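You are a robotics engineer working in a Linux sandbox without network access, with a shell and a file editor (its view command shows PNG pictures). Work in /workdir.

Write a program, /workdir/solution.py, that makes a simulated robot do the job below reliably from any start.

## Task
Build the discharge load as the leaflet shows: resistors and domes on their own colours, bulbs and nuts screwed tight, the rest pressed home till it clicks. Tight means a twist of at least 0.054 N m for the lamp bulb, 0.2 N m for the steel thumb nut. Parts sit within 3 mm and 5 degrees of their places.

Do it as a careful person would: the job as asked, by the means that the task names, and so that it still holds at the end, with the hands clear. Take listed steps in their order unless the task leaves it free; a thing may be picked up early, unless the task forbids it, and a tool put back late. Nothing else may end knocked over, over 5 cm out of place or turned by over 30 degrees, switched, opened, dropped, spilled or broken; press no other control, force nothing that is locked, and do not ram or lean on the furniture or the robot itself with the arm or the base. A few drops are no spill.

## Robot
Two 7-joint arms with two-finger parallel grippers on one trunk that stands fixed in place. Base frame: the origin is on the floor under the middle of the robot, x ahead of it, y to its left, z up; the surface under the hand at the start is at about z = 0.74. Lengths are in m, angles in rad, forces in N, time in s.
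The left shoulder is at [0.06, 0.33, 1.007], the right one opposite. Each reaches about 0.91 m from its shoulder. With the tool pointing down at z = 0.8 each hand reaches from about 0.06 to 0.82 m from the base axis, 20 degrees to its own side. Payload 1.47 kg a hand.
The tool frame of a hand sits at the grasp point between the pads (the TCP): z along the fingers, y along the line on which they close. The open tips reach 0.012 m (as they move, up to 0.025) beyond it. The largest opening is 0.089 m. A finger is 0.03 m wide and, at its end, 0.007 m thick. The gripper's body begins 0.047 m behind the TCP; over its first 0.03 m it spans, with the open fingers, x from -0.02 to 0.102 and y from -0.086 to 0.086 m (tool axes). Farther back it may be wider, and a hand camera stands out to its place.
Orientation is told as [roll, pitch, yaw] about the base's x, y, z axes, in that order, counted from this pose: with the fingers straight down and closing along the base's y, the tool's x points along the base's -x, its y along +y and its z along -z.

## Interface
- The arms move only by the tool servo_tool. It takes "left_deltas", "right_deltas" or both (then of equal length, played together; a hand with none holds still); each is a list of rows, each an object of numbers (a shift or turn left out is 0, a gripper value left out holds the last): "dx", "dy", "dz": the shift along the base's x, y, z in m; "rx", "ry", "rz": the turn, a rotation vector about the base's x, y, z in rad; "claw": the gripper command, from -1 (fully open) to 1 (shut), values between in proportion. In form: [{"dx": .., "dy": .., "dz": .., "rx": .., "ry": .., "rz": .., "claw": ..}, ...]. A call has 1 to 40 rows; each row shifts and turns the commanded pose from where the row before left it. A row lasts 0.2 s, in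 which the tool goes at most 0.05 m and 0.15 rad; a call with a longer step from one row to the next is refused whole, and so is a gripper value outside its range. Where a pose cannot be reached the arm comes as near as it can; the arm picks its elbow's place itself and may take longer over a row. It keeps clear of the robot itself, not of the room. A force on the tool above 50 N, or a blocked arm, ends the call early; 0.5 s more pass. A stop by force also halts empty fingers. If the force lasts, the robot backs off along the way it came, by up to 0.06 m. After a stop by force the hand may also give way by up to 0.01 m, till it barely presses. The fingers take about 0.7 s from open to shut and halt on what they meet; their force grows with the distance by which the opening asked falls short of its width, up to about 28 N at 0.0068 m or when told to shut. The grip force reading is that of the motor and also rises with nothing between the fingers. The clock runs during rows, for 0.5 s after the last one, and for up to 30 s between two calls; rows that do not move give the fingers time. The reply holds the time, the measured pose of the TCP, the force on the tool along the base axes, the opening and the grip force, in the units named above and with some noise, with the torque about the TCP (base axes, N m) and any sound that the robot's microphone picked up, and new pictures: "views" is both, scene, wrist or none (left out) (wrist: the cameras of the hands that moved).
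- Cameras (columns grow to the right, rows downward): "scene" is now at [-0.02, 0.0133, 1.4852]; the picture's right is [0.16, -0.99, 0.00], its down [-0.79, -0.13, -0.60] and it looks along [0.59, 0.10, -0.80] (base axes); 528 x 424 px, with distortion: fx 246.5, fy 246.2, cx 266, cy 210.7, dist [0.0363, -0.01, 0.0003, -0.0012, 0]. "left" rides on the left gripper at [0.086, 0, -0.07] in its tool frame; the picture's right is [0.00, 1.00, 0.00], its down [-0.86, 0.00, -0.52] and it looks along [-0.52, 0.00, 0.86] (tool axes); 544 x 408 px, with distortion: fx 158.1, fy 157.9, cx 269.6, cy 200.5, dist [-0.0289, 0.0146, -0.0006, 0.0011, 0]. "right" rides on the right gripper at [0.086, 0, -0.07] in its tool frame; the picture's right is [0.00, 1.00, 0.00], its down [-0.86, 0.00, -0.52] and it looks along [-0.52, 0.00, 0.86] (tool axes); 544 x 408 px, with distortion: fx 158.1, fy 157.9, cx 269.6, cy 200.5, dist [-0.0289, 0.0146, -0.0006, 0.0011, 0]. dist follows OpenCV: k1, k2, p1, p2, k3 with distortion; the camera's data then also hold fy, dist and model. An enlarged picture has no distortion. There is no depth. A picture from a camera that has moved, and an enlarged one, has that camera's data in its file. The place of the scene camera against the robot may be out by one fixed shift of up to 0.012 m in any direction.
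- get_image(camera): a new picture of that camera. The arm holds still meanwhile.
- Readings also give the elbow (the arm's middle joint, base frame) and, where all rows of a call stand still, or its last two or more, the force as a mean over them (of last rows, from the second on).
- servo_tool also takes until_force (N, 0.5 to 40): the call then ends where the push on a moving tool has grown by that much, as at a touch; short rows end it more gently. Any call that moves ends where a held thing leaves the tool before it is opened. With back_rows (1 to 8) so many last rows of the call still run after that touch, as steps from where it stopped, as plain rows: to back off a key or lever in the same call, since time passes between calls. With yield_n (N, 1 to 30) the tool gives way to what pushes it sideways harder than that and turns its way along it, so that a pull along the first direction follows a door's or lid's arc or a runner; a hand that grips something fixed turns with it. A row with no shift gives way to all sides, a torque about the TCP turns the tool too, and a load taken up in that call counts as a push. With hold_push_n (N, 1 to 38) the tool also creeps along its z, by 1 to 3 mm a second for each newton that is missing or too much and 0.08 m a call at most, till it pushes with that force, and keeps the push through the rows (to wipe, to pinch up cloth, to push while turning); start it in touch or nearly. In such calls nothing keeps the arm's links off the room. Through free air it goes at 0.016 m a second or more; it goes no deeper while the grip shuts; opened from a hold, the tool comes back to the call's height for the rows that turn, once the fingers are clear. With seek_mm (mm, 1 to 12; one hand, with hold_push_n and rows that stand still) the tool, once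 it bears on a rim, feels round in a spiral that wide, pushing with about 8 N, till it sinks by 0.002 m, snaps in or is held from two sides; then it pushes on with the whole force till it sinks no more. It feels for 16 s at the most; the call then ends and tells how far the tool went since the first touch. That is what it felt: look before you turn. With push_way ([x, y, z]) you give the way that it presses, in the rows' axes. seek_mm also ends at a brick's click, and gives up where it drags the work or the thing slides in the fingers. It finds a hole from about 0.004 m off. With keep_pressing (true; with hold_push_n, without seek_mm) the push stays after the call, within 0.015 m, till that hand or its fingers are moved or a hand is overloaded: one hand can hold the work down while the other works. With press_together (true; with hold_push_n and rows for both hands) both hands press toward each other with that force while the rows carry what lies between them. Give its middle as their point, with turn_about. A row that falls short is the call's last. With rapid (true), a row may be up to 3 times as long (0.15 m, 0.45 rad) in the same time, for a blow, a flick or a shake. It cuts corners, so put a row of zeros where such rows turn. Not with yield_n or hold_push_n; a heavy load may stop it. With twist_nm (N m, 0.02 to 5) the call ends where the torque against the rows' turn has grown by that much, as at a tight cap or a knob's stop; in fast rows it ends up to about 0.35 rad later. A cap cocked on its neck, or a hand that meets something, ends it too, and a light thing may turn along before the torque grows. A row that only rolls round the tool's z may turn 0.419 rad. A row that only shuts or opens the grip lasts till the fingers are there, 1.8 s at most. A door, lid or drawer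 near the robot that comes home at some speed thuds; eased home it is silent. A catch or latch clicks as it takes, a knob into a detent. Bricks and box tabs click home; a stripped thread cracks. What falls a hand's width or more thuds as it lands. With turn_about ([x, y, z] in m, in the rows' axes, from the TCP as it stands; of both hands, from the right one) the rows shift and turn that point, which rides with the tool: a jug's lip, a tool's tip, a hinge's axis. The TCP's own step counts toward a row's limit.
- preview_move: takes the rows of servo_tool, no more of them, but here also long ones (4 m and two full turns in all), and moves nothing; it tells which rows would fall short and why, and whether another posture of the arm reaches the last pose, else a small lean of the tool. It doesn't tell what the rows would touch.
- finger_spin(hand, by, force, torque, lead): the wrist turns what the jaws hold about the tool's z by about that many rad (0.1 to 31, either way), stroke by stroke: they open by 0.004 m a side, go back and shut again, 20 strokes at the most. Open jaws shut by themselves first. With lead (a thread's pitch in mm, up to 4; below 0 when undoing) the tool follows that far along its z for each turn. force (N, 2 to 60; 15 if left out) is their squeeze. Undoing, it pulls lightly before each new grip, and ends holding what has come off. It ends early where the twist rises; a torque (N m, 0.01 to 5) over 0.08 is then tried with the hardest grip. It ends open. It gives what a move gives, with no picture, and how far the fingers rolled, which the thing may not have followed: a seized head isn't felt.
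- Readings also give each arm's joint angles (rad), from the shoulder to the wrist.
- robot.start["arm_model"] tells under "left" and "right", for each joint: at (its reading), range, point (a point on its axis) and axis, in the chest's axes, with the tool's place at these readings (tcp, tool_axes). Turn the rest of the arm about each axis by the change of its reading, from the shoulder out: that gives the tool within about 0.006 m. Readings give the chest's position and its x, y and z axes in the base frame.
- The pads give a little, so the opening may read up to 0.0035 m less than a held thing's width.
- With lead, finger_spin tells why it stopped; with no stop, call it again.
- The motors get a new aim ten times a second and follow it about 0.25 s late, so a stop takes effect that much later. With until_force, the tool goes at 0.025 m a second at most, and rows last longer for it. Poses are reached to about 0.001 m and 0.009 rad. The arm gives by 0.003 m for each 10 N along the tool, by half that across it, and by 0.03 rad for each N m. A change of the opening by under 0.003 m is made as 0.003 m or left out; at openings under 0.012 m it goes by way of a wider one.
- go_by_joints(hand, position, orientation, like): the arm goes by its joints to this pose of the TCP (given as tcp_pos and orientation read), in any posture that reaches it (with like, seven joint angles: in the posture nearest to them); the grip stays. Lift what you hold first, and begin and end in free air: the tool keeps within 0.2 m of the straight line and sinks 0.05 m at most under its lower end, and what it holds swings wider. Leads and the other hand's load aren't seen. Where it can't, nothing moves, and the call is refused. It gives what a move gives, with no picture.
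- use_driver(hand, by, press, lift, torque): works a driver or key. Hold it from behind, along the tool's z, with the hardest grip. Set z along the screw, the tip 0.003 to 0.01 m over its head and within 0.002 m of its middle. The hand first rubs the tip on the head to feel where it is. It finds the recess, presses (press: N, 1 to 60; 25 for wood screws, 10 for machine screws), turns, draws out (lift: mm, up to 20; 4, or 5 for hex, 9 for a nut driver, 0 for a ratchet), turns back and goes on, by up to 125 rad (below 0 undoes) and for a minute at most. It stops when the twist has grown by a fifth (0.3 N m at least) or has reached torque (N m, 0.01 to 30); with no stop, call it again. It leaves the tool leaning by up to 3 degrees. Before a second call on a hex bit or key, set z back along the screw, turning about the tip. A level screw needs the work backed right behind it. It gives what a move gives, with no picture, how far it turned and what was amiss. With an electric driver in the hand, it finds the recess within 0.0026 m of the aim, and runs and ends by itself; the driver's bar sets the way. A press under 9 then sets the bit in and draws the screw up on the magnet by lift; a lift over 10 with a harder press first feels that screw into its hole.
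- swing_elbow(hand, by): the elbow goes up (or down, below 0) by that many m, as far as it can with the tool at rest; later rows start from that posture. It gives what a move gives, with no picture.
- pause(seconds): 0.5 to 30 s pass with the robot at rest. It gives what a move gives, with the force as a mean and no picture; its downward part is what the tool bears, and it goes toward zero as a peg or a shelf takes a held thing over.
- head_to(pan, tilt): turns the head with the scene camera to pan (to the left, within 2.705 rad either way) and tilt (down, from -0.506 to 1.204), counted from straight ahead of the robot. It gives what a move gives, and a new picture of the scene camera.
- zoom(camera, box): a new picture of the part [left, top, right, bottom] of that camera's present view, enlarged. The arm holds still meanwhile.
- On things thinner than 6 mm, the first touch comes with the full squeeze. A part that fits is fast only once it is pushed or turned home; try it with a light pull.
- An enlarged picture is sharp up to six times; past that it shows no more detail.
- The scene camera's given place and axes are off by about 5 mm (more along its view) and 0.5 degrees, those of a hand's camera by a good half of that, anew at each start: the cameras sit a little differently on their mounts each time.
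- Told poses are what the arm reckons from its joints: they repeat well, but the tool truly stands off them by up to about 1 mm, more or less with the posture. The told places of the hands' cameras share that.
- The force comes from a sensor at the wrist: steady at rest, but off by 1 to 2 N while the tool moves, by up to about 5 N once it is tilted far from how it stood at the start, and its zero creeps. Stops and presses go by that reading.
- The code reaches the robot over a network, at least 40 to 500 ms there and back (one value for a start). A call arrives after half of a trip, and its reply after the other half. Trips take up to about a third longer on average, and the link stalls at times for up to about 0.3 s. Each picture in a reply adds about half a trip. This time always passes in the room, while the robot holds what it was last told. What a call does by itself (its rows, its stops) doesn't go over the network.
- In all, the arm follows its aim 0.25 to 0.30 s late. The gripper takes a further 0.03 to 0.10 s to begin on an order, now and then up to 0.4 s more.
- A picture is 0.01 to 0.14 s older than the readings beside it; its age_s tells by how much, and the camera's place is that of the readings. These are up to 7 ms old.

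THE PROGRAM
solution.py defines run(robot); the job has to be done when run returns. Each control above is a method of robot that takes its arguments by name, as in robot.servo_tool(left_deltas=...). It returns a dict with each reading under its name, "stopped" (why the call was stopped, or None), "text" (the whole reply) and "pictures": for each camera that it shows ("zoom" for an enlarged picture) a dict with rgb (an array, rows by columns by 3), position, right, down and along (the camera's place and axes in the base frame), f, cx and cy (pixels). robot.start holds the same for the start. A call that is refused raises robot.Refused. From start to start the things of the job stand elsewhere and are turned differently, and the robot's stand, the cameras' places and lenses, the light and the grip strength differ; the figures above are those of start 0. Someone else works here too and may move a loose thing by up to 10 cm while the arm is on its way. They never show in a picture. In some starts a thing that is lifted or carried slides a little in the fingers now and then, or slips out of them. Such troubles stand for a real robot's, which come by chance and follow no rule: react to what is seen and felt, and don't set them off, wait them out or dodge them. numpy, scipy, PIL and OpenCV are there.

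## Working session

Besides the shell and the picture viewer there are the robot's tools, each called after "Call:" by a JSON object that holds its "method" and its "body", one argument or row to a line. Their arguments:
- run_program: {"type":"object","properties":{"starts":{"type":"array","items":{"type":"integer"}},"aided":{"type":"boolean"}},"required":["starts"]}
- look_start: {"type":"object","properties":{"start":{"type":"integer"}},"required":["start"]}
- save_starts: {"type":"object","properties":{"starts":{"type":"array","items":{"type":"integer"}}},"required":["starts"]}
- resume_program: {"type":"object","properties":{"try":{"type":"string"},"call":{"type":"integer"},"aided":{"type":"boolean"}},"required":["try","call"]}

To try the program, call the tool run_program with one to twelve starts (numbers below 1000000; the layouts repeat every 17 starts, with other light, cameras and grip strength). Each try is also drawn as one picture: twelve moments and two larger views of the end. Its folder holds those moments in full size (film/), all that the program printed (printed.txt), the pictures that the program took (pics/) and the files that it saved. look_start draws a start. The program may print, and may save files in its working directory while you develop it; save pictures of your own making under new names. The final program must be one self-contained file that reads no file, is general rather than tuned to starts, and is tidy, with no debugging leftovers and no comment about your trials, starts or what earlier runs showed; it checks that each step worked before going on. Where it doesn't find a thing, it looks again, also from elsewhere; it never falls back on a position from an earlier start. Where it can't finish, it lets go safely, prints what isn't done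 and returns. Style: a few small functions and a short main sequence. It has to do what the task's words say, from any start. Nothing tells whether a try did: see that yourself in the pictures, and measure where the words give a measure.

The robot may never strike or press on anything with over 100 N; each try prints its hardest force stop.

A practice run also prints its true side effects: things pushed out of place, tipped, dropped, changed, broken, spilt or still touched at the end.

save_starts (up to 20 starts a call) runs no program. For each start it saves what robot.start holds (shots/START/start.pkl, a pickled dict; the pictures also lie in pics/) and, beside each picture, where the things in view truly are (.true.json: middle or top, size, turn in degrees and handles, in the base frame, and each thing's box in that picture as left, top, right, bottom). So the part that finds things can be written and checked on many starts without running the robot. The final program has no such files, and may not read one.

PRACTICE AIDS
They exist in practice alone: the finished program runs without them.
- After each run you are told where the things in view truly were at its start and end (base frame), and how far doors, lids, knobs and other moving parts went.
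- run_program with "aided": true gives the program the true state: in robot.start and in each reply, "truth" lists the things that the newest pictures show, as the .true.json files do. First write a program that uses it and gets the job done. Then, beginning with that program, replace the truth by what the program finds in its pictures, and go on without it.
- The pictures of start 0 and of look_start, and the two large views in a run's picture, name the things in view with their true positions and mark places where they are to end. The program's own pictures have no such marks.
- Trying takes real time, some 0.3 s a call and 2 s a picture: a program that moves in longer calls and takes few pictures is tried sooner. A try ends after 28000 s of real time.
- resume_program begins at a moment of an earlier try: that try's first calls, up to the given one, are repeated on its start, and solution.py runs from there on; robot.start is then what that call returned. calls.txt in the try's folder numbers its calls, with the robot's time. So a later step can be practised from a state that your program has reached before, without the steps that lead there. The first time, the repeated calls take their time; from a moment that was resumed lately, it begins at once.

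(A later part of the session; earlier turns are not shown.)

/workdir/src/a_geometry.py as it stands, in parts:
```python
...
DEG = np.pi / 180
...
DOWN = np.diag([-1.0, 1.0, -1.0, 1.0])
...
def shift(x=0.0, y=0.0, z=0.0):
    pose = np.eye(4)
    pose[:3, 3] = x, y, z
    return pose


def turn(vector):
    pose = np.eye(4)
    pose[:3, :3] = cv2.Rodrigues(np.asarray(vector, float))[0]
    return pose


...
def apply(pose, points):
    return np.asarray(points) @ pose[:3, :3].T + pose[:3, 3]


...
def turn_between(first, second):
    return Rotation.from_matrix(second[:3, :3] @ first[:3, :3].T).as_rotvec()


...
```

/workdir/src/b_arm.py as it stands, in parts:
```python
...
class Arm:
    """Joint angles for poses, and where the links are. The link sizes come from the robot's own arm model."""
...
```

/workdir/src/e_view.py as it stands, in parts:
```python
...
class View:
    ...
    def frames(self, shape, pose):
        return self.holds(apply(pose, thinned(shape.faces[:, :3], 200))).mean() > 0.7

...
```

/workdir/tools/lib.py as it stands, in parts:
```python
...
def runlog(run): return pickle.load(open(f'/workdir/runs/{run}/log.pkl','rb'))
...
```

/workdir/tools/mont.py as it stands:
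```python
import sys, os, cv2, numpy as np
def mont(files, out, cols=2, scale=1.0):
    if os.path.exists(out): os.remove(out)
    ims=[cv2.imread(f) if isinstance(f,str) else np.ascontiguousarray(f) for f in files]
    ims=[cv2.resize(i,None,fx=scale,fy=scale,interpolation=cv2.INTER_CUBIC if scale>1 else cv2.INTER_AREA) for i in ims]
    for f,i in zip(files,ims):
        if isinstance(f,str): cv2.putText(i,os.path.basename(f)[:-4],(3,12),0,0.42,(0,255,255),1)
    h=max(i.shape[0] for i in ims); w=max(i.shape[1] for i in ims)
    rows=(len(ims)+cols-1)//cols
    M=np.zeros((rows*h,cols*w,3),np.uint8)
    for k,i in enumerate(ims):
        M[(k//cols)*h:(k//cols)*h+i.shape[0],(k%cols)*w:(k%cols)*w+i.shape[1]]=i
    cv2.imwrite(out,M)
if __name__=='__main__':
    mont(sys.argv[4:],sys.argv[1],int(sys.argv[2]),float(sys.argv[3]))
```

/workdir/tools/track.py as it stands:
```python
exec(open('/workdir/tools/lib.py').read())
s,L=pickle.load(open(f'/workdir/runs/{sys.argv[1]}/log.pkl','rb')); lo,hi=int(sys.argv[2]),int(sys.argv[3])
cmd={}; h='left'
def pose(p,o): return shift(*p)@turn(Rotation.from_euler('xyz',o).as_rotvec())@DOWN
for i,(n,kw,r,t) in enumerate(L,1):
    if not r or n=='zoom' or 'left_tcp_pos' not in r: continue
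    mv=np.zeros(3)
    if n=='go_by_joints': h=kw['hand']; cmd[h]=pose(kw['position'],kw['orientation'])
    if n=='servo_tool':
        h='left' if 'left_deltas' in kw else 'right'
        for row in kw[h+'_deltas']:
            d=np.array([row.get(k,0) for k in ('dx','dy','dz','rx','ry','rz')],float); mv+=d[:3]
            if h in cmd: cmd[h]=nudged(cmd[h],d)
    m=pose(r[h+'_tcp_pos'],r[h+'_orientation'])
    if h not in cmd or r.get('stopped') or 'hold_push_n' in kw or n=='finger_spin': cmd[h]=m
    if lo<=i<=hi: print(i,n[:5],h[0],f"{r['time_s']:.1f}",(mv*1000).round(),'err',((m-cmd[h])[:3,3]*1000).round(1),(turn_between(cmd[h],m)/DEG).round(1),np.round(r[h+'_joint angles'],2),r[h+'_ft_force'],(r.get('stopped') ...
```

Call:
{"method": "run_program", "body": {
  "starts": [34,39,42]
}}

```text
start 34: the program ran to its end; ended at 858 s after 396 calls; force stops 0; side effects: none; picture: runs/010_start34/film.png
truly, at the start (base frame, m): fan bridge middle [0.705, 0.384, 0.761], turned -73.0 degrees; green power resistor middle [0.469, 0.224, 0.749], turned 100.0 degrees; brown power resistor middle [0.422, 0.37, 0.749], turned 23.0 degrees; blue power resistor middle [0.431, 0.445, 0.749], turned 170.0 degrees; cooling fan middle [0.539, 0.605, 0.752], turned -41.0 degrees; fan guard middle [0.678, 0.549, 0.748], turned 71.0 degrees; cartridge fuse middle [0.46, 0.029, 0.747], turned -169.0 degrees; lamp bulb middle [0.406, -0.041, 0.751], turned -87.0 degrees; red lamp dome middle [0.709, -0.192, 0.758], turned -90.0 degrees; link plug middle [0.329, -0.008, 0.746], turned -34.0 degrees; steel thumb nut middle [0.746, -0.062, 0.746], turned -144.0 degrees; cartridge fuse middle [0.488, -0.06, 0.747], turned 38.0 degrees; lamp bulb middle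 [0.891, -0.184, 0.751], turned -157.0 degrees; green lamp dome middle [0.452, -0.313, 0.758], turned -88.0 degrees; link plug middle [0.424, -0.138, 0.746], turned 75.0 degrees; steel thumb nut middle [0.623, -0.36, 0.746], turned -1.0 degrees
truly, at the end (base frame, m): fan bridge middle [0.705, 0.384, 0.761], turned -73.0 degrees; green power resistor middle [0.637, 0.222, 0.779], turned -90.0 degrees; brown power resistor middle [0.603, 0.221, 0.779], turned -90.0 degrees; blue power resistor middle [0.569, 0.222, 0.779], turned 90.0 degrees; cooling fan middle [0.539, 0.605, 0.752], turned -41.0 degrees; fan guard middle [0.678, 0.549, 0.748], turned 71.0 degrees; cartridge fuse middle [0.584, 0.074, 0.78], turned -90.0 degrees; lamp bulb middle [0.647, 0.095, 0.794], turned 96.0 degrees; red lamp dome middle [0.709, -0.192, 0.758], turned -90.0 degrees; link plug middle [0.329, -0.008, 0.746], turned -34.0 degrees; steel thumb nut middle [0.746, -0.062, 0.746], turned -144.0 degrees; cartridge fuse middle [0.554, 0.074, 0.78], turned -90.0 degrees; lamp bulb middle [0.891, -0.184, 0.751], turned -157.0 degrees; green lamp dome middle [0.452, -0.313, 0.758], turned -88.0 degrees; link plug middle [0.424, -0.138, 0.746], turned 75.0 degrees; steel thumb nut middle [0.623, -0.36, 0.746], turned -1.0 degrees
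Stopped (bulb: no grasp reaches it). Not fitted: bulb, relay, link plug, link plug, red dome, green dome, fuse cover, fan bridge, thumb nut, thumb nut, fan, fan guard

start 39: the program ran to its end; ended at 1096 s after 428 calls; force stops 1, the hardest at 50 N; side effects: none; picture: runs/010_start39/film.png
truly, at the start (base frame, m): fan bridge middle [0.691, 0.414, 0.761], turned -88.0 degrees; green power resistor middle [0.471, 0.103, 0.749], turned 177.0 degrees; brown power resistor middle [0.421, 0.322, 0.749], turned -43.0 degrees; blue power resistor middle [0.435, 0.507, 0.749], turned -179.0 degrees; cooling fan middle [0.557, 0.61, 0.752], turned 106.0 degrees; fan guard middle [0.781, 0.47, 0.748], turned 79.0 degrees; cartridge fuse middle [0.709, -0.093, 0.749], turned 126.0 degrees; lamp bulb middle [0.698, -0.297, 0.751], turned -91.0 degrees; red lamp dome middle [0.845, -0.187, 0.758], turned -144.0 degrees; link plug middle [0.502, -0.391, 0.746], turned 87.0 degrees; steel thumb nut middle [0.769, -0.349, 0.746], turned -50.0 degrees; cartridge fuse middle [0.473, -0.281, 0.747], turned 121.0 degrees; lamp bulb middle [0.785, -0.278, 0.751], turned -131.0 degrees; green lamp dome middle [0.609, -0.396, 0.758], turned -95.0 degrees; link plug middle [0.605, -0.12, 0.75], turned -40.0 degrees; steel thumb nut middle [0.695, 0.01, 0.746], turned -156.0 degrees
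truly, at the end (base frame, m): fan bridge middle [0.691, 0.414, 0.761], turned -88.0 degrees; green power resistor middle [0.637, 0.171, 0.779], turned 90.0 degrees; brown power resistor middle [0.603, 0.172, 0.779], turned -90.0 degrees; blue power resistor middle [0.569, 0.171, 0.779], turned 90.0 degrees; cooling fan middle [0.557, 0.61, 0.752], turned 106.0 degrees; fan guard middle [0.781, 0.47, 0.748], turned 79.0 degrees; cartridge fuse middle [0.554, 0.025, 0.78], turned -90.0 degrees; lamp bulb middle [0.647, 0.045, 0.794], turned -143.0 degrees; red lamp dome middle [0.845, -0.187, 0.758], turned -144.0 degrees; link plug middle [0.502, -0.391, 0.746], turned 87.0 degrees; steel thumb nut middle [0.769, -0.349, 0.746], turned -50.0 degrees; cartridge fuse middle [0.584, 0.025, 0.78], turned 90.0 degrees; lamp bulb middle [0.647, -0.011, 0.794], turned -141.0 degrees; green lamp dome middle [0.609, -0.396, 0.758], turned -95.0 degrees; link plug middle [0.605, -0.12, 0.75], turned -40.0 degrees; steel thumb nut middle [0.695, 0.01, 0.746], turned -156.0 degrees
Stopped (link plug: the right arm has no free way; link plug: no grasp reaches it). Not fitted: link plug, link plug, red dome, green dome, fuse cover, fan bridge, thumb nut, thumb nut, fan, fan guard

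start 42: the program ran to its end; ended at 208 s after 130 calls; force stops 0; side effects: none; picture: runs/010_start42/film.png
truly, at the start (base frame, m): fan bridge middle [0.713, 0.275, 0.761], turned -97.0 degrees; green power resistor middle [0.453, 0.006, 0.749], turned -140.0 degrees; brown power resistor middle [0.487, 0.147, 0.749], turned 92.0 degrees; blue power resistor middle [0.558, 0.301, 0.761], turned -80.0 degrees; cooling fan middle [0.555, 0.48, 0.752], turned -56.0 degrees; fan guard middle [0.656, 0.459, 0.748], turned -60.0 degrees; cartridge fuse middle [0.426, -0.11, 0.747], turned -7.0 degrees; lamp bulb middle [0.764, -0.211, 0.751], turned 93.0 degrees; red lamp dome middle [0.447, -0.291, 0.758], turned -85.0 degrees; link plug middle [0.838, -0.425, 0.746], turned -89.0 degrees; steel thumb nut middle [0.493, -0.089, 0.746], turned -98.0 degrees; cartridge fuse middle [0.682, -0.271, 0.747], turned 132.0 degrees; lamp bulb middle [0.576, -0.474, 0.751], turned -121.0 degrees; green lamp dome middle [0.913, -0.224, 0.758], turned 14.0 degrees; link plug middle [0.695, -0.177, 0.746], turned 35.0 degrees; steel thumb nut middle [0.731, -0.336, 0.746], turned -118.0 degrees
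truly, at the end (base frame, m): fan bridge middle [0.713, 0.275, 0.761], turned -97.0 degrees; green power resistor middle [0.637, 0.121, 0.779], turned 90.0 degrees; brown power resistor middle [0.603, 0.121, 0.779], turned 90.0 degrees; blue power resistor middle [0.558, 0.301, 0.761], turned -80.0 degrees; cooling fan middle [0.555, 0.48, 0.752], turned -56.0 degrees; fan guard middle [0.656, 0.459, 0.748], turned -60.0 degrees; cartridge fuse middle [0.426, -0.11, 0.747], turned -7.0 degrees; lamp bulb middle [0.764, -0.211, 0.751], turned 93.0 degrees; red lamp dome middle [0.447, -0.291, 0.758], turned -85.0 degrees; link plug middle [0.838, -0.425, 0.746], turned -89.0 degrees; steel thumb nut middle [0.493, -0.089, 0.746], turned -98.0 degrees; cartridge fuse middle [0.682, -0.271, 0.747], turned 132.0 degrees; lamp bulb middle [0.576, -0.474, 0.751], turned -121.0 degrees; green lamp dome middle [0.913, -0.224, 0.758], turned 14.0 degrees; link plug middle [0.695, -0.177, 0.746], turned 35.0 degrees; steel thumb nut middle [0.731, -0.336, 0.746], turned -118.0 degrees
Stopped (blue resistor: no grasp reaches it). Not fitted: blue resistor, bulb, bulb, fuse, fuse, relay, link plug, link plug, red dome, green dome, fuse cover, fan bridge, thumb nut, thumb nut, fan, fan guard
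```

```bash
cd /workdir && tail -qn1 runs/010_start{34,39,42}/notes.txt; cut -c1-200 runs/010_start39/notes.txt | grep -v "^\[[0-9]*\] \(board\|at grasp\|crossing\|width\)" | head -130
```

```text
[396] real time 923.8646 in calls 536.4954
[428] real time 988.316 in calls 667.4733
[130] real time 434.0905 in calls 136.6388
[31] aligned [601.9  86.2 740.7  -0.    0.1  -0.1] [ 1.4 -0.6 -4.7 -0.2 -0.1  0.1] 0.1653
[51] aligned [603.9  86.6 740.6   0.1   0.1  -0.3] [-1.5 -0.1 -1.4  0.  -0.1 -0. ] 0.132
[53] aligned [603.9  86.6 740.   -0.   -0.   -0.3] [ 5.9  1.8  1.2  0.5  0.3 -0.1] 0.0889
[61] lost ['stand']
[61] ===== green resistor 0
[61] plan green resistor 0.8 l w18 tilt 0/0 hold [ 0.  0. 19.]
[73] refined green resistor [469.8 102.4 748.6  -0.5  -0.4  87.3] [0.67 0.64 0.35 0.58 0.64 0.34 0.55 0.63 0.35 0.3 ]
[73] plan green resistor 0.9 l w18 tilt 1/0 hold [ 0. -0. 19.]
[83] inhand [ 0.7  0.7 -0.5 -0.   0.  -0. ] 0.6979 0.6979
[86] inhand [ 0.3  0.   0.2  0.  -0.2 -0. ] 0.7422 0.7422
[88] touch [ 0.   0.1  6.5 -0.3 -0.  -0. ] [-0.2 -0.2 -0.3] [-0.03 -0.03  0.04] 0.0181 |
[89] heard: servo_tool snap
[89] press [ 0.6 -0.9 -1.4 -0.3 -0.1 -0.1] [-21.6   4.9  37.8] [0.13 0.52 0.03] 0.0181 | t_mean force=[-17.69, 3.89, 30.55] t_mean force=[0.03, 0.03, -0.32] heard=snap
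[93] ===== brown resistor 1
[93] plan brown resistor 1.6 l w18 tilt -1/0 hold [ 0.  0. 19.]
[107] refined brown resistor [419.9 321.5 748.5  -0.7  -0.3  47.3] [0.63 0.59 0.59 0.58 0.59 0.35 0.58 0.59 0.59 0.26]
[107] plan brown resistor 1.7 l w18 tilt 1/0 hold [ 0.  0. 19.]
[117] inhand [ 0.9  0.7 -0.7 -0.1 -0.2 -0.2] 0.7524 0.7524
[120] inhand [ 0.1  0.1 -0.3  0.  -0.1  0. ] 0.7403 0.7403
[122] touch [-0.1 -0.3  6.8 -0.2 -0.3 -0. ] [ 0.2 -0.5 -0.4] [-0.05 -0.02  0.08] 0.0181 |
[123] heard: servo_tool snap
[123] press [ 0.2 -1.  -2.3  0.   0.1 -0.1] [-20.    4.6  36.2] [0.11 0.48 0.05] 0.0175 | t_mean force=[-16.9, 3.69, 30.35] t_mean force=[0.24, 0.07, -0.27] heard=snap
[127] ===== blue resistor 2
[127] plan blue resistor 1.5 l w18 tilt 0/0 hold [-0.  0. 19.]
[141] refined blue resistor [434.  506.3 748.6  -0.3  -0.5  90.9] [0.64 0.6  0.34 0.54 0.6  0.34 0.54 0.6  0.34 0.54]
[141] plan blue resistor 1.5 l w18 tilt 1/0 hold [ 0.  0. 19.]
[151] inhand [ 0.8  0.7 -0.7  0.  -0.3 -0.1] 0.8287 0.8287
[154] inhand [ 0.4 -0.1 -0.2  0.   0.1  0.1] 0.7119 0.7119
[156] touch [-0.3 -0.3  6.6 -0.   0.  -0. ] [ 0.2 -0.6 -0.7] [-0.01 -0.02 -0.04] 0.0181 |
[157] heard: servo_tool snap
[157] press [-0.  -0.7 -1.3 -0.   0.  -0. ] [-19.7   4.9  36.6] [ 0.1   0.46 -0.02] 0.0181 | t_mean force=[-16.5, 3.98, 31.03] t_mean force=[0.39, 0.22, -0.18] heard=snap
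[161] ===== bulb 3
[161] plan bulb STAGE 2.5 r w22 tilt 0/0 hold [-6.  0. 18.]
[176] refined bulb [ 698.2 -298.6  750.7  -68.1   69.9   68.2] [0.81 0.77]
[176] plan bulb 3.9 r w22 tilt -30/60 hold [-4.  0. 27.]
[184] refined bulb [ 698.1 -298.5  751.   -68.5   70.2   67.9] [0.85 0.82]
[194] inhand [ 0.8  0.5 -0.8  0.  -1.7  0.1] 0.7519 0.7519
[197] inhand [ 0.1 -0.4 -0.5  0.   0.2 -0. ] 0.7998 0.7998
[199] touch [ 0.2  0.1  8.   0.2 -0.1  0.4] [ 0.2  1.5 -0.3] [-0.06 -0.07 -0.17] 0.0219 |
[210] above [-0.2 -0.3 -0.4 -0.1  0.3 -0.1] [ 0.1  0.2 -0.6] [-0.04  0.03 -0.02] 0.0356 |
[211] spin [  -0.8    0.5   -8.4    0.4    0.7 -160.8] [ 0.4  0.1 -0.5] [-0.01  0.05  0.  ] 0.0324 | t_mean force=[-0.04, -0.18, 0.16] t_mean force=[0.38, 0.03, -0.55] ngers rolled=18.5 strokes=7
[212] stopped: finger_spin the twist at the wrist rose to the torque asked for
[212] spin [-0.1  0.2 -8.4  0.1  0.4  8.6] [ 0.2  0.1 -0.3] [-0.01  0.03  0.  ] 0.0324 | t_mean force=[-0.04, -0.12, 0.1] t_mean force=[0.26, 0.14, -0.27] ngers rolled=0.017 strokes=2
[215] ===== bulb 4
[215] plan bulb STAGE 3.2 r w22 tilt -15/-15 hold [13. -0. 18.]
[226] refined bulb [ 785.1 -279.1  751.9  -37.9   83.9   38.1] [0.72 0.71]
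[226] plan bulb STAGE 3.1 r w22 tilt -15/-15 hold [ 9.  0. 18.]
[237] ===== fuse 5
[237] plan fuse 3.3 r w51 tilt 0/0 hold [12. -0. 21.]
[248] plan fuse 3.1 r w51 tilt -15/0 hold [ 8.  0. 21.]
[258] refined fuse [ 413.1 -276.4  746.1    0.4    0.1   43.1] [0.69 0.67]
[258] plan fuse 3.2 r w51 tilt 0/0 hold [ 8.  0. 21.]
[268] inhand [-0.8  0.4  2.6  0.3  0.3 -0. ] 0.7261 0.7261
[271] inhand [-0.3 -0.3 -0.1 -0.2 -0.6  0.1] 0.6837 0.6837
[273] touch [-2.4  0.7  2.8  0.1  0.5  0.2] [-2.2 -1.   1.3] [-0.03  0.1  -0.02] 0.0508 |
[274] stopped: servo_tool stopped in row 8 (right hand): the force on the tool passed its limit at 50 N (the readings are from after the stop); the commanded pose is now the measured one
[274] press [-2.1  0.7  0.2  0.1  0.1  0.2] [-3.5 -1.6  3. ] [0.21 0.04 0.05] 0.0508 | t_mean force=[-0.2, 0.01, 0.36] t_mean force=[-17.3, -9.67, 23.83] stops so far=1, the hardest at 50 N
[283] above [-0.1  0.7  3.2 -0.1 -0.  -0. ] [ 0.  -0.1  0.6] [ 0.02  0.01 -0.01] 0.0 | stops so far=1, the hardest at 50 N
[284] heard: servo_tool snap
[284] press [ 2.5  0.9 -0.5  0.2 -0.4 -0. ] [-15.4 -11.6  38. ] [-0.3   0.51  0.03] 0.0 | t_mean force=[-0.24, -0.06, 0.38] t_mean force=[-12.59, -9.5, 31.35] heard=snap stops so far=1, the hardest at
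[287] ===== fuse 6
[287] plan fuse 3.8 r w51 tilt 4/30 hold [-12.  -0.  22.]
[299] refined fuse [709.  -94.2 746.4  -0.1  -0.1  35.5] [0.59 0.57 0.56 0.55 0.53 0.52 0.54 0.56 0.54 0.55]
[299] plan fuse STAGE 3.7 r w14 tilt 0/0 hold [-4.  0. 20.]
[304] refined fuse [709.4 -93.6 748.5   0.4   0.1  35.8] [0.58 0.55 0.53 0.56 0.54 0.34 0.54 0.54 0.55 0.53]
[304] plan fuse 3.8 r w14 tilt 22/22 hold [-4. -0. 24.]
[309] refined fuse [709.7 -93.6 747.5  -0.1  -0.1  36.1] [0.6  0.55 0.55 0.54 0.55 0.38 0.56 0.56 0.55 0.56]
[309] plan fuse 4.0 r w14 tilt 23/22 hold [-4.  0. 24.]
[319] inhand [-0.2 -0.4 -1.  -0.1 -2.1  0.2] 0.6427 0.6427
[322] inhand [ 1.4  0.  -0.6 -0.2 -0.1  0.3] 0.63 0.63
[324] touch [ 0.2  0.2  6.   0.1 -0.3 -0.2] [ 0.7  1.  -0.9] [-0.01  0.06  0.04] 0.014 | stops so far=1, the hardest at 50 N
[325] heard: servo_tool snap
[325] press [ 0.6  1.3 -0.2  0.4 -0.3  0.2] [-17.2  -9.8  38.3] [-0.12  0.53  0.1 ] 0.0135 | t_mean force=[-0.03, -0.01, 0.35] t_mean force=[-13.9, -7.72, 30.83] heard=snap stops so far=1, the hardest
[329] ===== bulb 4
[329] plan bulb 3.5 r w22 tilt -45/45 hold [ 1.  0. 27.]
[343] refined bulb [392.3   0.4 751.5  47.1  81.6 -46.6] [0.89 0.85]
[343] plan bulb 3.5 r w22 tilt -46/45 hold [ 1. -0. 27.]
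[353] inhand [-0.4  0.2  1.1  0.2 -0.7  0.1] 0.8403 0.8403
[356] inhand [-0.2 -0.2  0.1 -0.2 -0.2 -0.2] 0.8855 0.8855
[358] touch [-0.2 -0.2 10.7  0.1  0.  -0.2] [-0.3  1.1 -0.5] [-0.11 -0.01 -0.09] 0.0216 | stops so far=1, the hardest at 50 N
[369] above [ 0.4  0.2 -0.3 -0.   0.1  0.1] [ 0.   0.2 -0.3] [-0.03  0.01 -0.01] 0.0356 | stops so far=1, the hardest at 50 N
[370] stopped: finger_spin the twist at the wrist rose to the torque asked for
[370] spin [   0.2   -0.2   -7.8   -0.2    0.4 -111.8] [ 0.  -0.1 -0.4] [ 0.02  0.   -0.02] 0.0324 | t_mean force=[0.07, -0.13, 0.26] t_mean force=[-0.07, -0.14, -0.36] stops so far=1, the hardest at 
[371] stopped: finger_spin the twist at the wrist rose to the torque asked for
[371] spin [   0.2   -0.1   -7.8   -0.2    0.4 -114. ] [ 0.1 -0.3 -0.4] [ 0.05  0.02 -0.01] 0.0324 | t_mean force=[0.02, -0.14, 0.27] t_mean force=[0.17, -0.29, -0.47] stops so far=1, the hardest at 5
[374] ===== relay 7
[374] plan relay 3.1 r w28 tilt -38/52 hold [-9.  0. 30.]
[387] refined relay [ 430.7 -215.1  752.2 -108.9  -33.2 -107.4] [0.21 0.71 0.71 0.45 0.37 0.31 0.38 0.65 0.41 0.17 0.22 0.72 0.5  0.44 0.39 0.41 0.39 0.67 0.41 0.22]
[387] plan relay 3.4 r w28 tilt -31/60 hold [-9.  0. 29.]
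[398] inhand [ 1.2  0.2 -1.9  0.  -0.6  0.3] 0.8933 0.8933
[401] inhand [-0.2 -0.4  0.4 -0.1  0.1  0.1] 0.9104 0.9104
[403] touch [-0.2  0.4  8.9  0.2 -0.   0.1] [ 0.   0.7 -0.4] [-0.04 -0.1  -0.13] 0.0281 | stops so far=1, the hardest at 50 N
[404] press [ 4.5  1.   3.6  0.5 -3.2 -0.3] [-9.1 -3.5 35.6] [-0.26 -0.56 -0.21] 0.0281 | t_mean force=[-0.19, -0.22, 0.53] t_mean force=[-8.31, -2.88, 29.9] stops so far=1, the hardest at 50 N
[406] stopped: servo_tool stopped in row 2 (right hand): the held thing left the tool; the commanded pose is now the measured one
[416] above [ 0.2 -0.3  0.2 -0.3  0.1  0.1] [-0.1 -0.1 -0.4] [ 0.02 -0.01 -0.01] 0.0281 | stops so far=1, the hardest at 50 N
[417] press [  3.    6.5 -28.    0.4  -0.4   0.4] [-9.5  0.2 29.4] [-0.07  0.47 -0.03] 0.0281 | t_mean force=[-0.1, -0.02, 0.46] t_mean force=[-10.12, -3.3, 22.93] stops so far=1, the hardest at 50 N
[418] NO CLICK
[420] ===== link plug 8
[420] plan link plug 4.1 r w32 tilt -45/45 hold [ 2.  0. 33.]
[421] TROUBLE the right arm has no free way
[421] ===== link plug 9
[421] plan link plug NONE
[421] TROUBLE no grasp reaches it
[421] ===== link plug 8
[421] plan link plug 4.1 r w32 tilt -45/45 hold [ 2.  0. 33.]
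[422] TROUBLE the right arm has no free way
[422] ===== link plug 9
[422] plan link plug NONE
[422] TROUBLE no grasp reaches it
[422] ===== link plug 8
[422] plan link plug 4.1 r w32 tilt -45/45 hold [ 2.  0. 33.]
[423] TROUBLE the right arm has no free way
[423] ===== link plug 9
[423] plan link plug NONE
[423] TROUBLE no grasp reaches it
[423] ===== link plug 8
[423] plan link plug 4.1 r w32 tilt -45/45 hold [ 2.  0. 33.]
[424] TROUBLE the right arm has no free way
[424] ===== link plug 9
[424] plan link plug NONE
[424] TROUBLE no grasp reaches it
[424] ===== link plug 8
[424] plan link plug 4.1 r w32 tilt -45/45 hold [ 2.  0. 33.]
[425] TROUBLE the right arm has no free way
[425] ===== link plug 9
[425] plan link plug NONE
[425] TROUBLE no grasp reaches it
[425] ===== link plug 8
[425] plan link plug 4.1 r w32 tilt -45/45 hold [ 2.  0. 33.]
[426] TROUBLE the right arm has no free way
```

```bash
cd /workdir && cut -c1-200 runs/010_start34/notes.txt | grep  "=====\|TROUBLE\|plan\|refined\|aligned" | tail -n 42; cut -c1-200 runs/010_start42/notes.txt | grep  "=====\|TROUBLE\|plan\|refined\|aligned" | head -n 20
```

```text
[179] refined blue resistor [542.4 330.  748.   -0.3  -0.3  89.5] [0.58 0.54 0.42 0.54 0.54 0.43 0.54 0.54 0.43 0.53]
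[179] plan blue resistor STAGE 12.4 l w18 tilt 0/0 hold [32. -0. 19.]
[184] TROUBLE it slipped from the fingers
[184] ===== blue resistor 2
[194] plan blue resistor STAGE 10.7 l w18 tilt -15/-15 hold [32.  0. 16.]
[205] refined blue resistor [538.6 331.3 748.1  -0.4  -0.3  90.7] [0.69 0.65]
[205] plan blue resistor STAGE 10.7 l w18 tilt -15/-15 hold [32.  0. 16.]
[216] ===== blue resistor 2
[216] plan blue resistor 2.0 l w18 tilt 0/0 hold [-0.  0. 20.]
[227] refined blue resistor [ 330.5  119.9  747.9    0.7   -0.5 -119.9] [0.61 0.58 0.53 0.57 0.57 0.41 0.57 0.58 0.57 0.6 ]
[227] plan blue resistor 2.0 l w18 tilt 1/0 hold [-0.  0. 20.]
[245] ===== bulb 3
[245] plan bulb 3.6 l w22 tilt 53/-38 hold [-2.  0. 26.]
[260] refined bulb [405.4 -41.6 751.2 -71.6  67.7  71.6] [0.78 0.74]
[260] plan bulb 3.5 l w22 tilt 52/-38 hold [-2.  0. 26.]
[291] ===== bulb 4
[291] plan bulb STAGE 6.0 r w22 tilt 45/45 hold [-15.   0.  14.]
[308] plan bulb NONE
[308] TROUBLE no grasp reaches it
[308] ===== fuse 5
[308] plan fuse 2.9 l w51 tilt 2/0 hold [ 8.  0. 21.]
[322] refined fuse [458.7  29.4 745.9   0.5  -0.2 100.5] [0.63 0.61 0.61 0.6  0.6  0.59 0.6  0.6  0.59 0.6 ]
[322] plan fuse 2.9 l w51 tilt 0/0 hold [ 8.  0. 21.]
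[351] ===== fuse 6
[351] plan fuse 3.4 l w51 tilt 1/-30 hold [12.  0. 22.]
[363] refined fuse [486.4 -59.6 746.1  -0.1  -0.2 127.8] [0.58 0.56 0.54 0.55 0.56 0.56 0.53 0.55 0.53 0.55]
[363] plan fuse 3.4 l w51 tilt 0/-30 hold [12.  0. 22.]
[393] ===== bulb 4
[393] plan bulb NONE
[393] TROUBLE no grasp reaches it
[393] ===== bulb 4
[393] plan bulb NONE
[393] TROUBLE no grasp reaches it
[393] ===== bulb 4
[393] plan bulb NONE
[393] TROUBLE no grasp reaches it
[393] ===== bulb 4
[393] plan bulb NONE
[393] TROUBLE no grasp reaches it
[393] ===== bulb 4
[393] plan bulb NONE
[393] TROUBLE no grasp reaches it
[32] aligned [604.3  37.1 739.2  -0.1   0.    0. ] [-0.3  0.3 -1.2  0.3 -0.2 -0.3] 0.1685
[52] aligned [603.   37.  741.   -0.1   0.1   0.1] [-1.   0.1  2.6  0.2 -0.2  0.1] 0.1847
[54] aligned [603.   37.  740.    0.   -0.    0.1] [-3.9  1.5 13.5 -0.1 -0.   0.1] 0.124
[62] ===== green resistor 0
[62] plan green resistor 0.9 l w18 tilt 0/0 hold [ 0.  0. 19.]
[74] refined green resistor [453.9   5.9 748.3  -0.3  -0.5 130.9] [0.75 0.71]
[74] plan green resistor 1.0 l w18 tilt 0/0 hold [ 0. -0. 19.]
[94] ===== brown resistor 1
[94] plan brown resistor 1.5 l w18 tilt 0/0 hold [ 0. -0. 19.]
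[107] refined brown resistor [487.9 147.5 747.9  -0.9   0.    2.1] [0.65 0.62 0.61 0.62 0.31 0.61 0.3  0.42 0.61 0.36]
[107] plan brown resistor 1.5 l w18 tilt 1/15 hold [ 0.  0. 20.]
[127] ===== blue resistor 2
[127] plan blue resistor NONE
[127] TROUBLE no grasp reaches it
[127] ===== blue resistor 2
[127] plan blue resistor NONE
[127] TROUBLE no grasp reaches it
[127] ===== blue resistor 2
[127] plan blue resistor NONE
[127] TROUBLE no grasp reaches it
```

```bash
cd /workdir && python tools/track.py 010_start39 259 277 | cut -c1-170; python tools/track.py 010_start39 402 408 | cut -c1-170; python tools/track.py 010_start39 88 92| cut -c1-170
cat > tmp/t.py <<'E'
exec(open('/workdir/tools/lib.py').read())
A=[];B=[]
def pose(r,h): return shift(*r[h+'_tcp_pos'])@turn(Rotation.from_euler('xyz',r[h+'_orientation']).as_rotvec())@DOWN
for run in ('010_start34','010_start39','010_start42'):
    s,L=runlog(run)
    for i,(n,kw,r,t) in enumerate(L):
        if kw.get('hold_push_n',0)>20 and not r['stopped']:
            h='left' if 'left_deltas' in kw else 'right'; arm=Arm(s['arm_model'][h],np.array(s['chest position']))
            q=np.array(r[h+'_joint angles']); F=arm.frames([q])[0]; T=pose(r,h); T0=pose(L[i-1][2],h)
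            ax=np.array([f[:3,:3]@a for f,a in zip(F,arm.axes)]); pt=np.array([apply(f,p) for f,p in zip(F,arm.points)])
            J=np.hstack([np.cross(ax,T[:3,3]-pt),ax]).T; W=np.r_[r[h+'_ft_force'],r[h+'_torque']]-np.r_[L[i-1][2][h+'_ft_force'],L[i-1][2][h+'_torque']]
            d=np.r_[(T-T0)[:3,3],turn_between(T0,T)]; tau=J.T@W; w=np.array([1,1,0,.1,.1,.1])
            A.append(J*tau*w[:,None]); B.append(d*w)
            K=np.array([1500,1500,1000,1000,1000,800,800.]); C=J/K@J.T
            print(h[0],W[:3],d[:3]*1000,d[3:]/DEG,'model',(C@W)[:3]*1000,(C@W)[3:]/DEG,'Cz',C[:3,2]*1e3)
from scipy.optimize import nnls
print(1/nnls(np.vstack(A),np.hstack(B))[0])
E
python tmp/t.py; R=runs/010_start39; python tools/mont.py tmp/a.png 1 1 $R/v0107.jpg $R/v0309.jpg $R/v0387.jpg; python tools/mont.py tmp/b.png 3 1 $R/v0271.jpg $R/v0322.jpg $R/v0401.jpg
```

```text
259 servo r 576.9 [0. 0. 0.] err [-0.2 -0.  -0.3] [0.2 0.  0.1] [-0.05  0.06  0.27  2.45 -0.2   0.87 -0.43] [0.4, -0.4, 0.0]  2.8s
260 servo r 579.0 [ -4.  -5. -26.] err [ 0.1 -0.6 -0.4] [0.  0.  0.3] [-0.1  -0.01  0.23  2.67  0.02  0.48 -0.64] [0.1, 0.2, -0.3]  1.1s
261 servo r 580.8 [  0.   0. -18.] err [ 0.2 -0.1 -1. ] [-0.1  0.1  0.3] [-0.1   0.05  0.23  2.68 -0.02  0.42 -0.61] [0.0, 0.0, -0.1]  0.8s
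262 servo r 582.7 [0. 0. 0.] err [ 0.4  0.  -0.7] [-0.1  0.1  0. ] [-0.1   0.05  0.23  2.68 -0.02  0.42 -0.6 ] [0.3, 0.2, -0.1]  1.2s
263 servo r 584.5 [ 0.  0. 36.] err [-0.4 -0.2 -0.5] [ 0.  0. -0.] [-0.09 -0.07  0.23  2.67  0.04  0.55 -0.65] [0.3, 0.0, -0.6]  1.4s
264 go_by r 585.8 [0. 0. 0.] err [ 0.1  0.4 -0.2] [ 0.  -0.1  0.3] [-0.09 -0.12  0.22  2.62  0.07  0.55 -0.62] [0.4, 0.1, -0.1]  1.0s
265 go_by r 588.7 [0. 0. 0.] err [ 0.1 -0.9 -0.1] [0.  0.2 0.2] [ 0.26  0.36  0.2   1.84 -0.04  0.86  0.24] [0.0, 0.2, -0.5]  2.4s
266 go_by r 590.3 [0. 0. 0.] err [ 0.4 -0.3 -1. ] [0.1 0.2 0.2] [ 0.48  0.66  0.15  1.48 -0.11  1.02  0.66] [0.0, 0.1, -0.8]  1.4s
267 pause r 591.7 [0. 0. 0.] err [-0.1 -0.7 -0. ] [0.  0.2 0.1] [ 0.48  0.66  0.15  1.48 -0.11  1.02  0.67] [0.2, 0.0, -0.4]  1.1s
269 servo r 595.6 [  1.   0. -28.] err [ 0.5 -0.   0.7] [ 0.2 -0.2  0.1] [ 0.49  0.7   0.15  1.49 -0.11  0.96  0.67] [0.2, 0.3, -0.4]  2.8s
270 pause r 597.0 [0. 0. 0.] err [ 0.3 -0.1  0.4] [ 0.2 -0.1  0.1] [ 0.49  0.7   0.15  1.49 -0.11  0.96  0.67] [0.1, 0.3, -0.3]  1.1s
272 servo r 599.1 [-0. -0. -0.] err [-0.1  0.1 -0.3] [ 0.1 -0.   0. ] [ 0.49  0.7   0.14  1.5  -0.12  0.95  0.67] [0.2, 0.0, -0.3]  1.5s
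273 servo r 601.6 [  0.   0. -17.] err [0. 0. 0.] [0. 0. 0.] [ 0.49  0.71  0.15  1.5  -0.12  0.94  0.67] [-2.2, -1.0, 1.3] stopped in row 8 (ri 2.1s
274 servo r 603.9 [0. 0. 0.] err [0. 0. 0.] [0. 0. 0.] [ 0.49  0.71  0.14  1.52 -0.12  0.92  0.67] [-3.5, -1.6, 3.0] stopped in row 8 (ri 2.4s
275 servo r 605.7 [0. 0. 0.] err [0. 0. 0.] [-0.  -0.1 -0. ] [ 0.49  0.71  0.14  1.52 -0.12  0.92  0.68] [0.2, -0.1, 0.0]  1.3s
276 servo r 607.5 [ 0.  0. 39.] err [ 0.6  0.1 -1.4] [-0.   0.1  0.1] [ 0.49  0.65  0.15  1.5  -0.11  0.99  0.67] [0.2, 0.4, -0.5]  0.9s
277 servo r 609.2 [0. 0. 0.] err [ 0.9  0.2 -0.9] [-0.  -0.1  0.1] [ 0.49  0.65  0.15  1.49 -0.11  0.99  0.67] [0.2, 0.4, -0.4]  0.8s
402 servo r 942.7 [ 0. -0. -0.] err [-0.4 -0.   0.1] [ 0.2 -0.   0.1] [ 0.61  0.78  0.13  2.04  0.89 -0.89 -0.36] [0.0, 0.5, -1.1]  1.1s
403 servo r 945.1 [  0.   0. -20.] err [0. 0. 0.] [0. 0. 0.] [ 0.61  0.8   0.13  2.03  0.88 -0.9  -0.35] [0.0, 0.7, -0.4] stopped in row 8 (ri 1.7s
404 servo r 949.0 [0. 0. 0.] err [0. 0. 0.] [0. 0. 0.] [ 0.62  0.87  0.12  2.    0.83 -0.98 -0.29] [-9.1, -3.5, 35.6]  3.3s
405 servo r 951.1 [0. 0. 0.] err [ 0.  -0.2 -7.8] [-0.8  1.2 -0.5] [ 0.63  0.88  0.12  1.98  0.87 -0.96 -0.32] [-4.9, -0.1, 25.0]  1.3s
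406 servo r 953.3 [ 0.  0. 70.] err [0. 0. 0.] [0. 0. 0.] [ 0.62  0.86  0.12  2.    0.87 -0.93 -0.32] [0.4, 0.5, 0.5] stopped in row 2 (ri 1.1s
407 servo r 954.7 [0. 0. 0.] err [0.1 0.  0. ] [ 0.  -0.1  0. ] [ 0.62  0.86  0.12  2.    0.87 -0.93 -0.32] [0.5, -1.0, -0.4]  0.8s
408 servo r 957.5 [ 0.  0. 70.] err [ 0.2 -0.7  0.2] [-0.  -0.1  0.2] [ 0.65  0.66  0.11  2.05  0.99 -0.84 -0.46] [-0.2, 0.4, -1.2]  1.7s
88 servo l 153.2 [  0.   0. -19.] err [0. 0. 0.] [0. 0. 0.] [ 0.23  0.61  0.04  1.68 -0.02  0.85 -1.3 ] [-0.2, -0.2, -0.3] stopped in row 8 (le 2.3s
89 servo l 157.2 [0. 0. 0.] err [0. 0. 0.] [0. 0. 0.] [ 0.23  0.63  0.04  1.67 -0.03  0.84 -1.29] [-21.6, 4.9, 37.8]  4.0s
90 servo l 159.4 [0. 0. 0.] err [-0.3  0.1 -0.3] [0.  0.2 0.1] [ 0.23  0.62  0.04  1.67 -0.03  0.84 -1.29] [-0.2, -0.1, 0.2]  1.7s
91 servo l 161.6 [-0.  0. 50.] err [ -0.6   0.8 -22.8] [ 0.   0.  -0.1] [ 0.22  0.58  0.05  1.66 -0.03  0.9  -1.29] [-0.1, -0.2, 0.2]  1.1s
92 pause l 163.1 [0. 0. 0.] err [ -0.5   1.  -22.8] [ 0.  0. -0.] [ 0.22  0.58  0.05  1.66 -0.03  0.9  -1.29] [0.0, 0.1, 0.2]  0.7s
l [-21.    3.4  38. ] [ 0.3 -0.2 -9.4] [-0.17 -0.46 -0.06] model [ 3.61 -0.99  8.44] [-0.15 -0.74 -0.02] Cz [ 0.26 -0.05  0.38]
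l [-18.7   3.1  36.4] [ 0.2 -0.5 -9. ] [ 0.   -0.29  0.05] model [ 3.36 -1.02  7.22] [-0.13 -0.68 -0.03] Cz [ 0.26 -0.05  0.35]
l [-16.8   3.1  36. ] [ 0.1 -0.6 -6.4] [ 0.   -0.11  0.  ] model [ 3.43 -0.95  6.56] [-0.14 -0.67 -0.02] Cz [ 0.25 -0.05  0.31]
l [-22.4   9.6  36.7] [-0.2 -0.4 -2.9] [ 0.12 -0.34  0.11] model [ 1.77 -1.64  6.82] [-0.19 -0.48 -0.05] Cz [ 0.23 -0.12  0.37]
l [-13.8   8.7  36.3] [ 2.2  0.  -3.7] [ 0.06 -0.4   0.12] model [ 4.5  -1.09  9.18] [-0.34 -0.86  0.07] Cz [ 0.23 -0.12  0.38]
l [-12.9  10.1  39.2] [ 0.3 -1.2 -4.8] [-0.25 -0.8  -0.54] model [ 5.86 -1.69  9.58] [-0.37 -1.07  0.03] Cz [ 0.22 -0.13  0.36]
l [-14.5   8.6  34.2] [ 2.   0.2 -2.6] [ 0.   -0.29 -0.  ] model [ 3.4  -1.17  7.34] [-0.29 -0.67  0.03] Cz [ 0.23 -0.12  0.35]
l [-21.4   5.1  38.1] [ 0.5 -1.  -7.9] [-0.   -0.06 -0.11] model [ 3.27 -1.48  8.6 ] [-0.2  -0.7  -0.05] Cz [ 0.26 -0.07  0.39]
l [-20.2   5.1  36.6] [ 0.4 -0.8 -9.1] [ 0.29  0.4  -0.12] model [ 2.8  -1.29  7.12] [-0.19 -0.59 -0.04] Cz [ 0.25 -0.07  0.36]
l [-19.9   5.5  37.3] [ 0.3 -0.4 -7.9] [0. 0. 0.] model [ 2.62 -1.18  6.37] [-0.17 -0.55 -0.03] Cz [ 0.25 -0.08  0.33]
r [-15.4 -11.5  37.4] [ 2.3  0.1 -3.7] [ 0.23 -0.4  -0.  ] model [ 3.93  2.17 10.8 ] [ 0.51 -0.83 -0.03] Cz [0.21 0.15 0.44]
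r [-17.9 -10.8  39.2] [ 0.4  1.1 -6.2] [0.23 0.   0.4 ] model [2.56 4.38 9.37] [ 0.47 -0.79  0.22] Cz [0.23 0.14 0.39]
r [-9.1 -4.2 36. ] [ 3.6  0.6 -6.5] [ 0.35 -3.21 -0.39] model [ 6.14  1.1  14.88] [ 0.57 -1.78 -0.29] Cz [0.2  0.06 0.46]
r [-9.4  0.3 29.8] [  2.4   6.3 -28.2] [ 0.63 -0.52  0.29] model [ 3.71  4.9  10.71] [ 0.58 -0.96  0.18] Cz [0.24 0.11 0.45]
l [-20.5   7.7  37.9] [ 0.1 -0.8 -8.4] [-0.23 -0.4   0.  ] model [ 3.65 -1.32  9.23] [-0.25 -0.75 -0.  ] Cz [ 0.25 -0.09  0.41]
l [-18.1   6.4  38.1] [  1.8  -1.4 -13.7] [-0.35 -1.03  0.23] model [ 5.06 -2.19  9.35] [-0.42 -0.98 -0.01] Cz [ 0.27 -0.12  0.4 ]
[ 770.94 1300.3  2824.72     inf  157.53  310.37  135.22]/workdir/tmp/t.py:17: RuntimeWarning: divide by zero encountered in divide
  print(1/nnls(np.vstack(A),np.hstack(B))[0])
```

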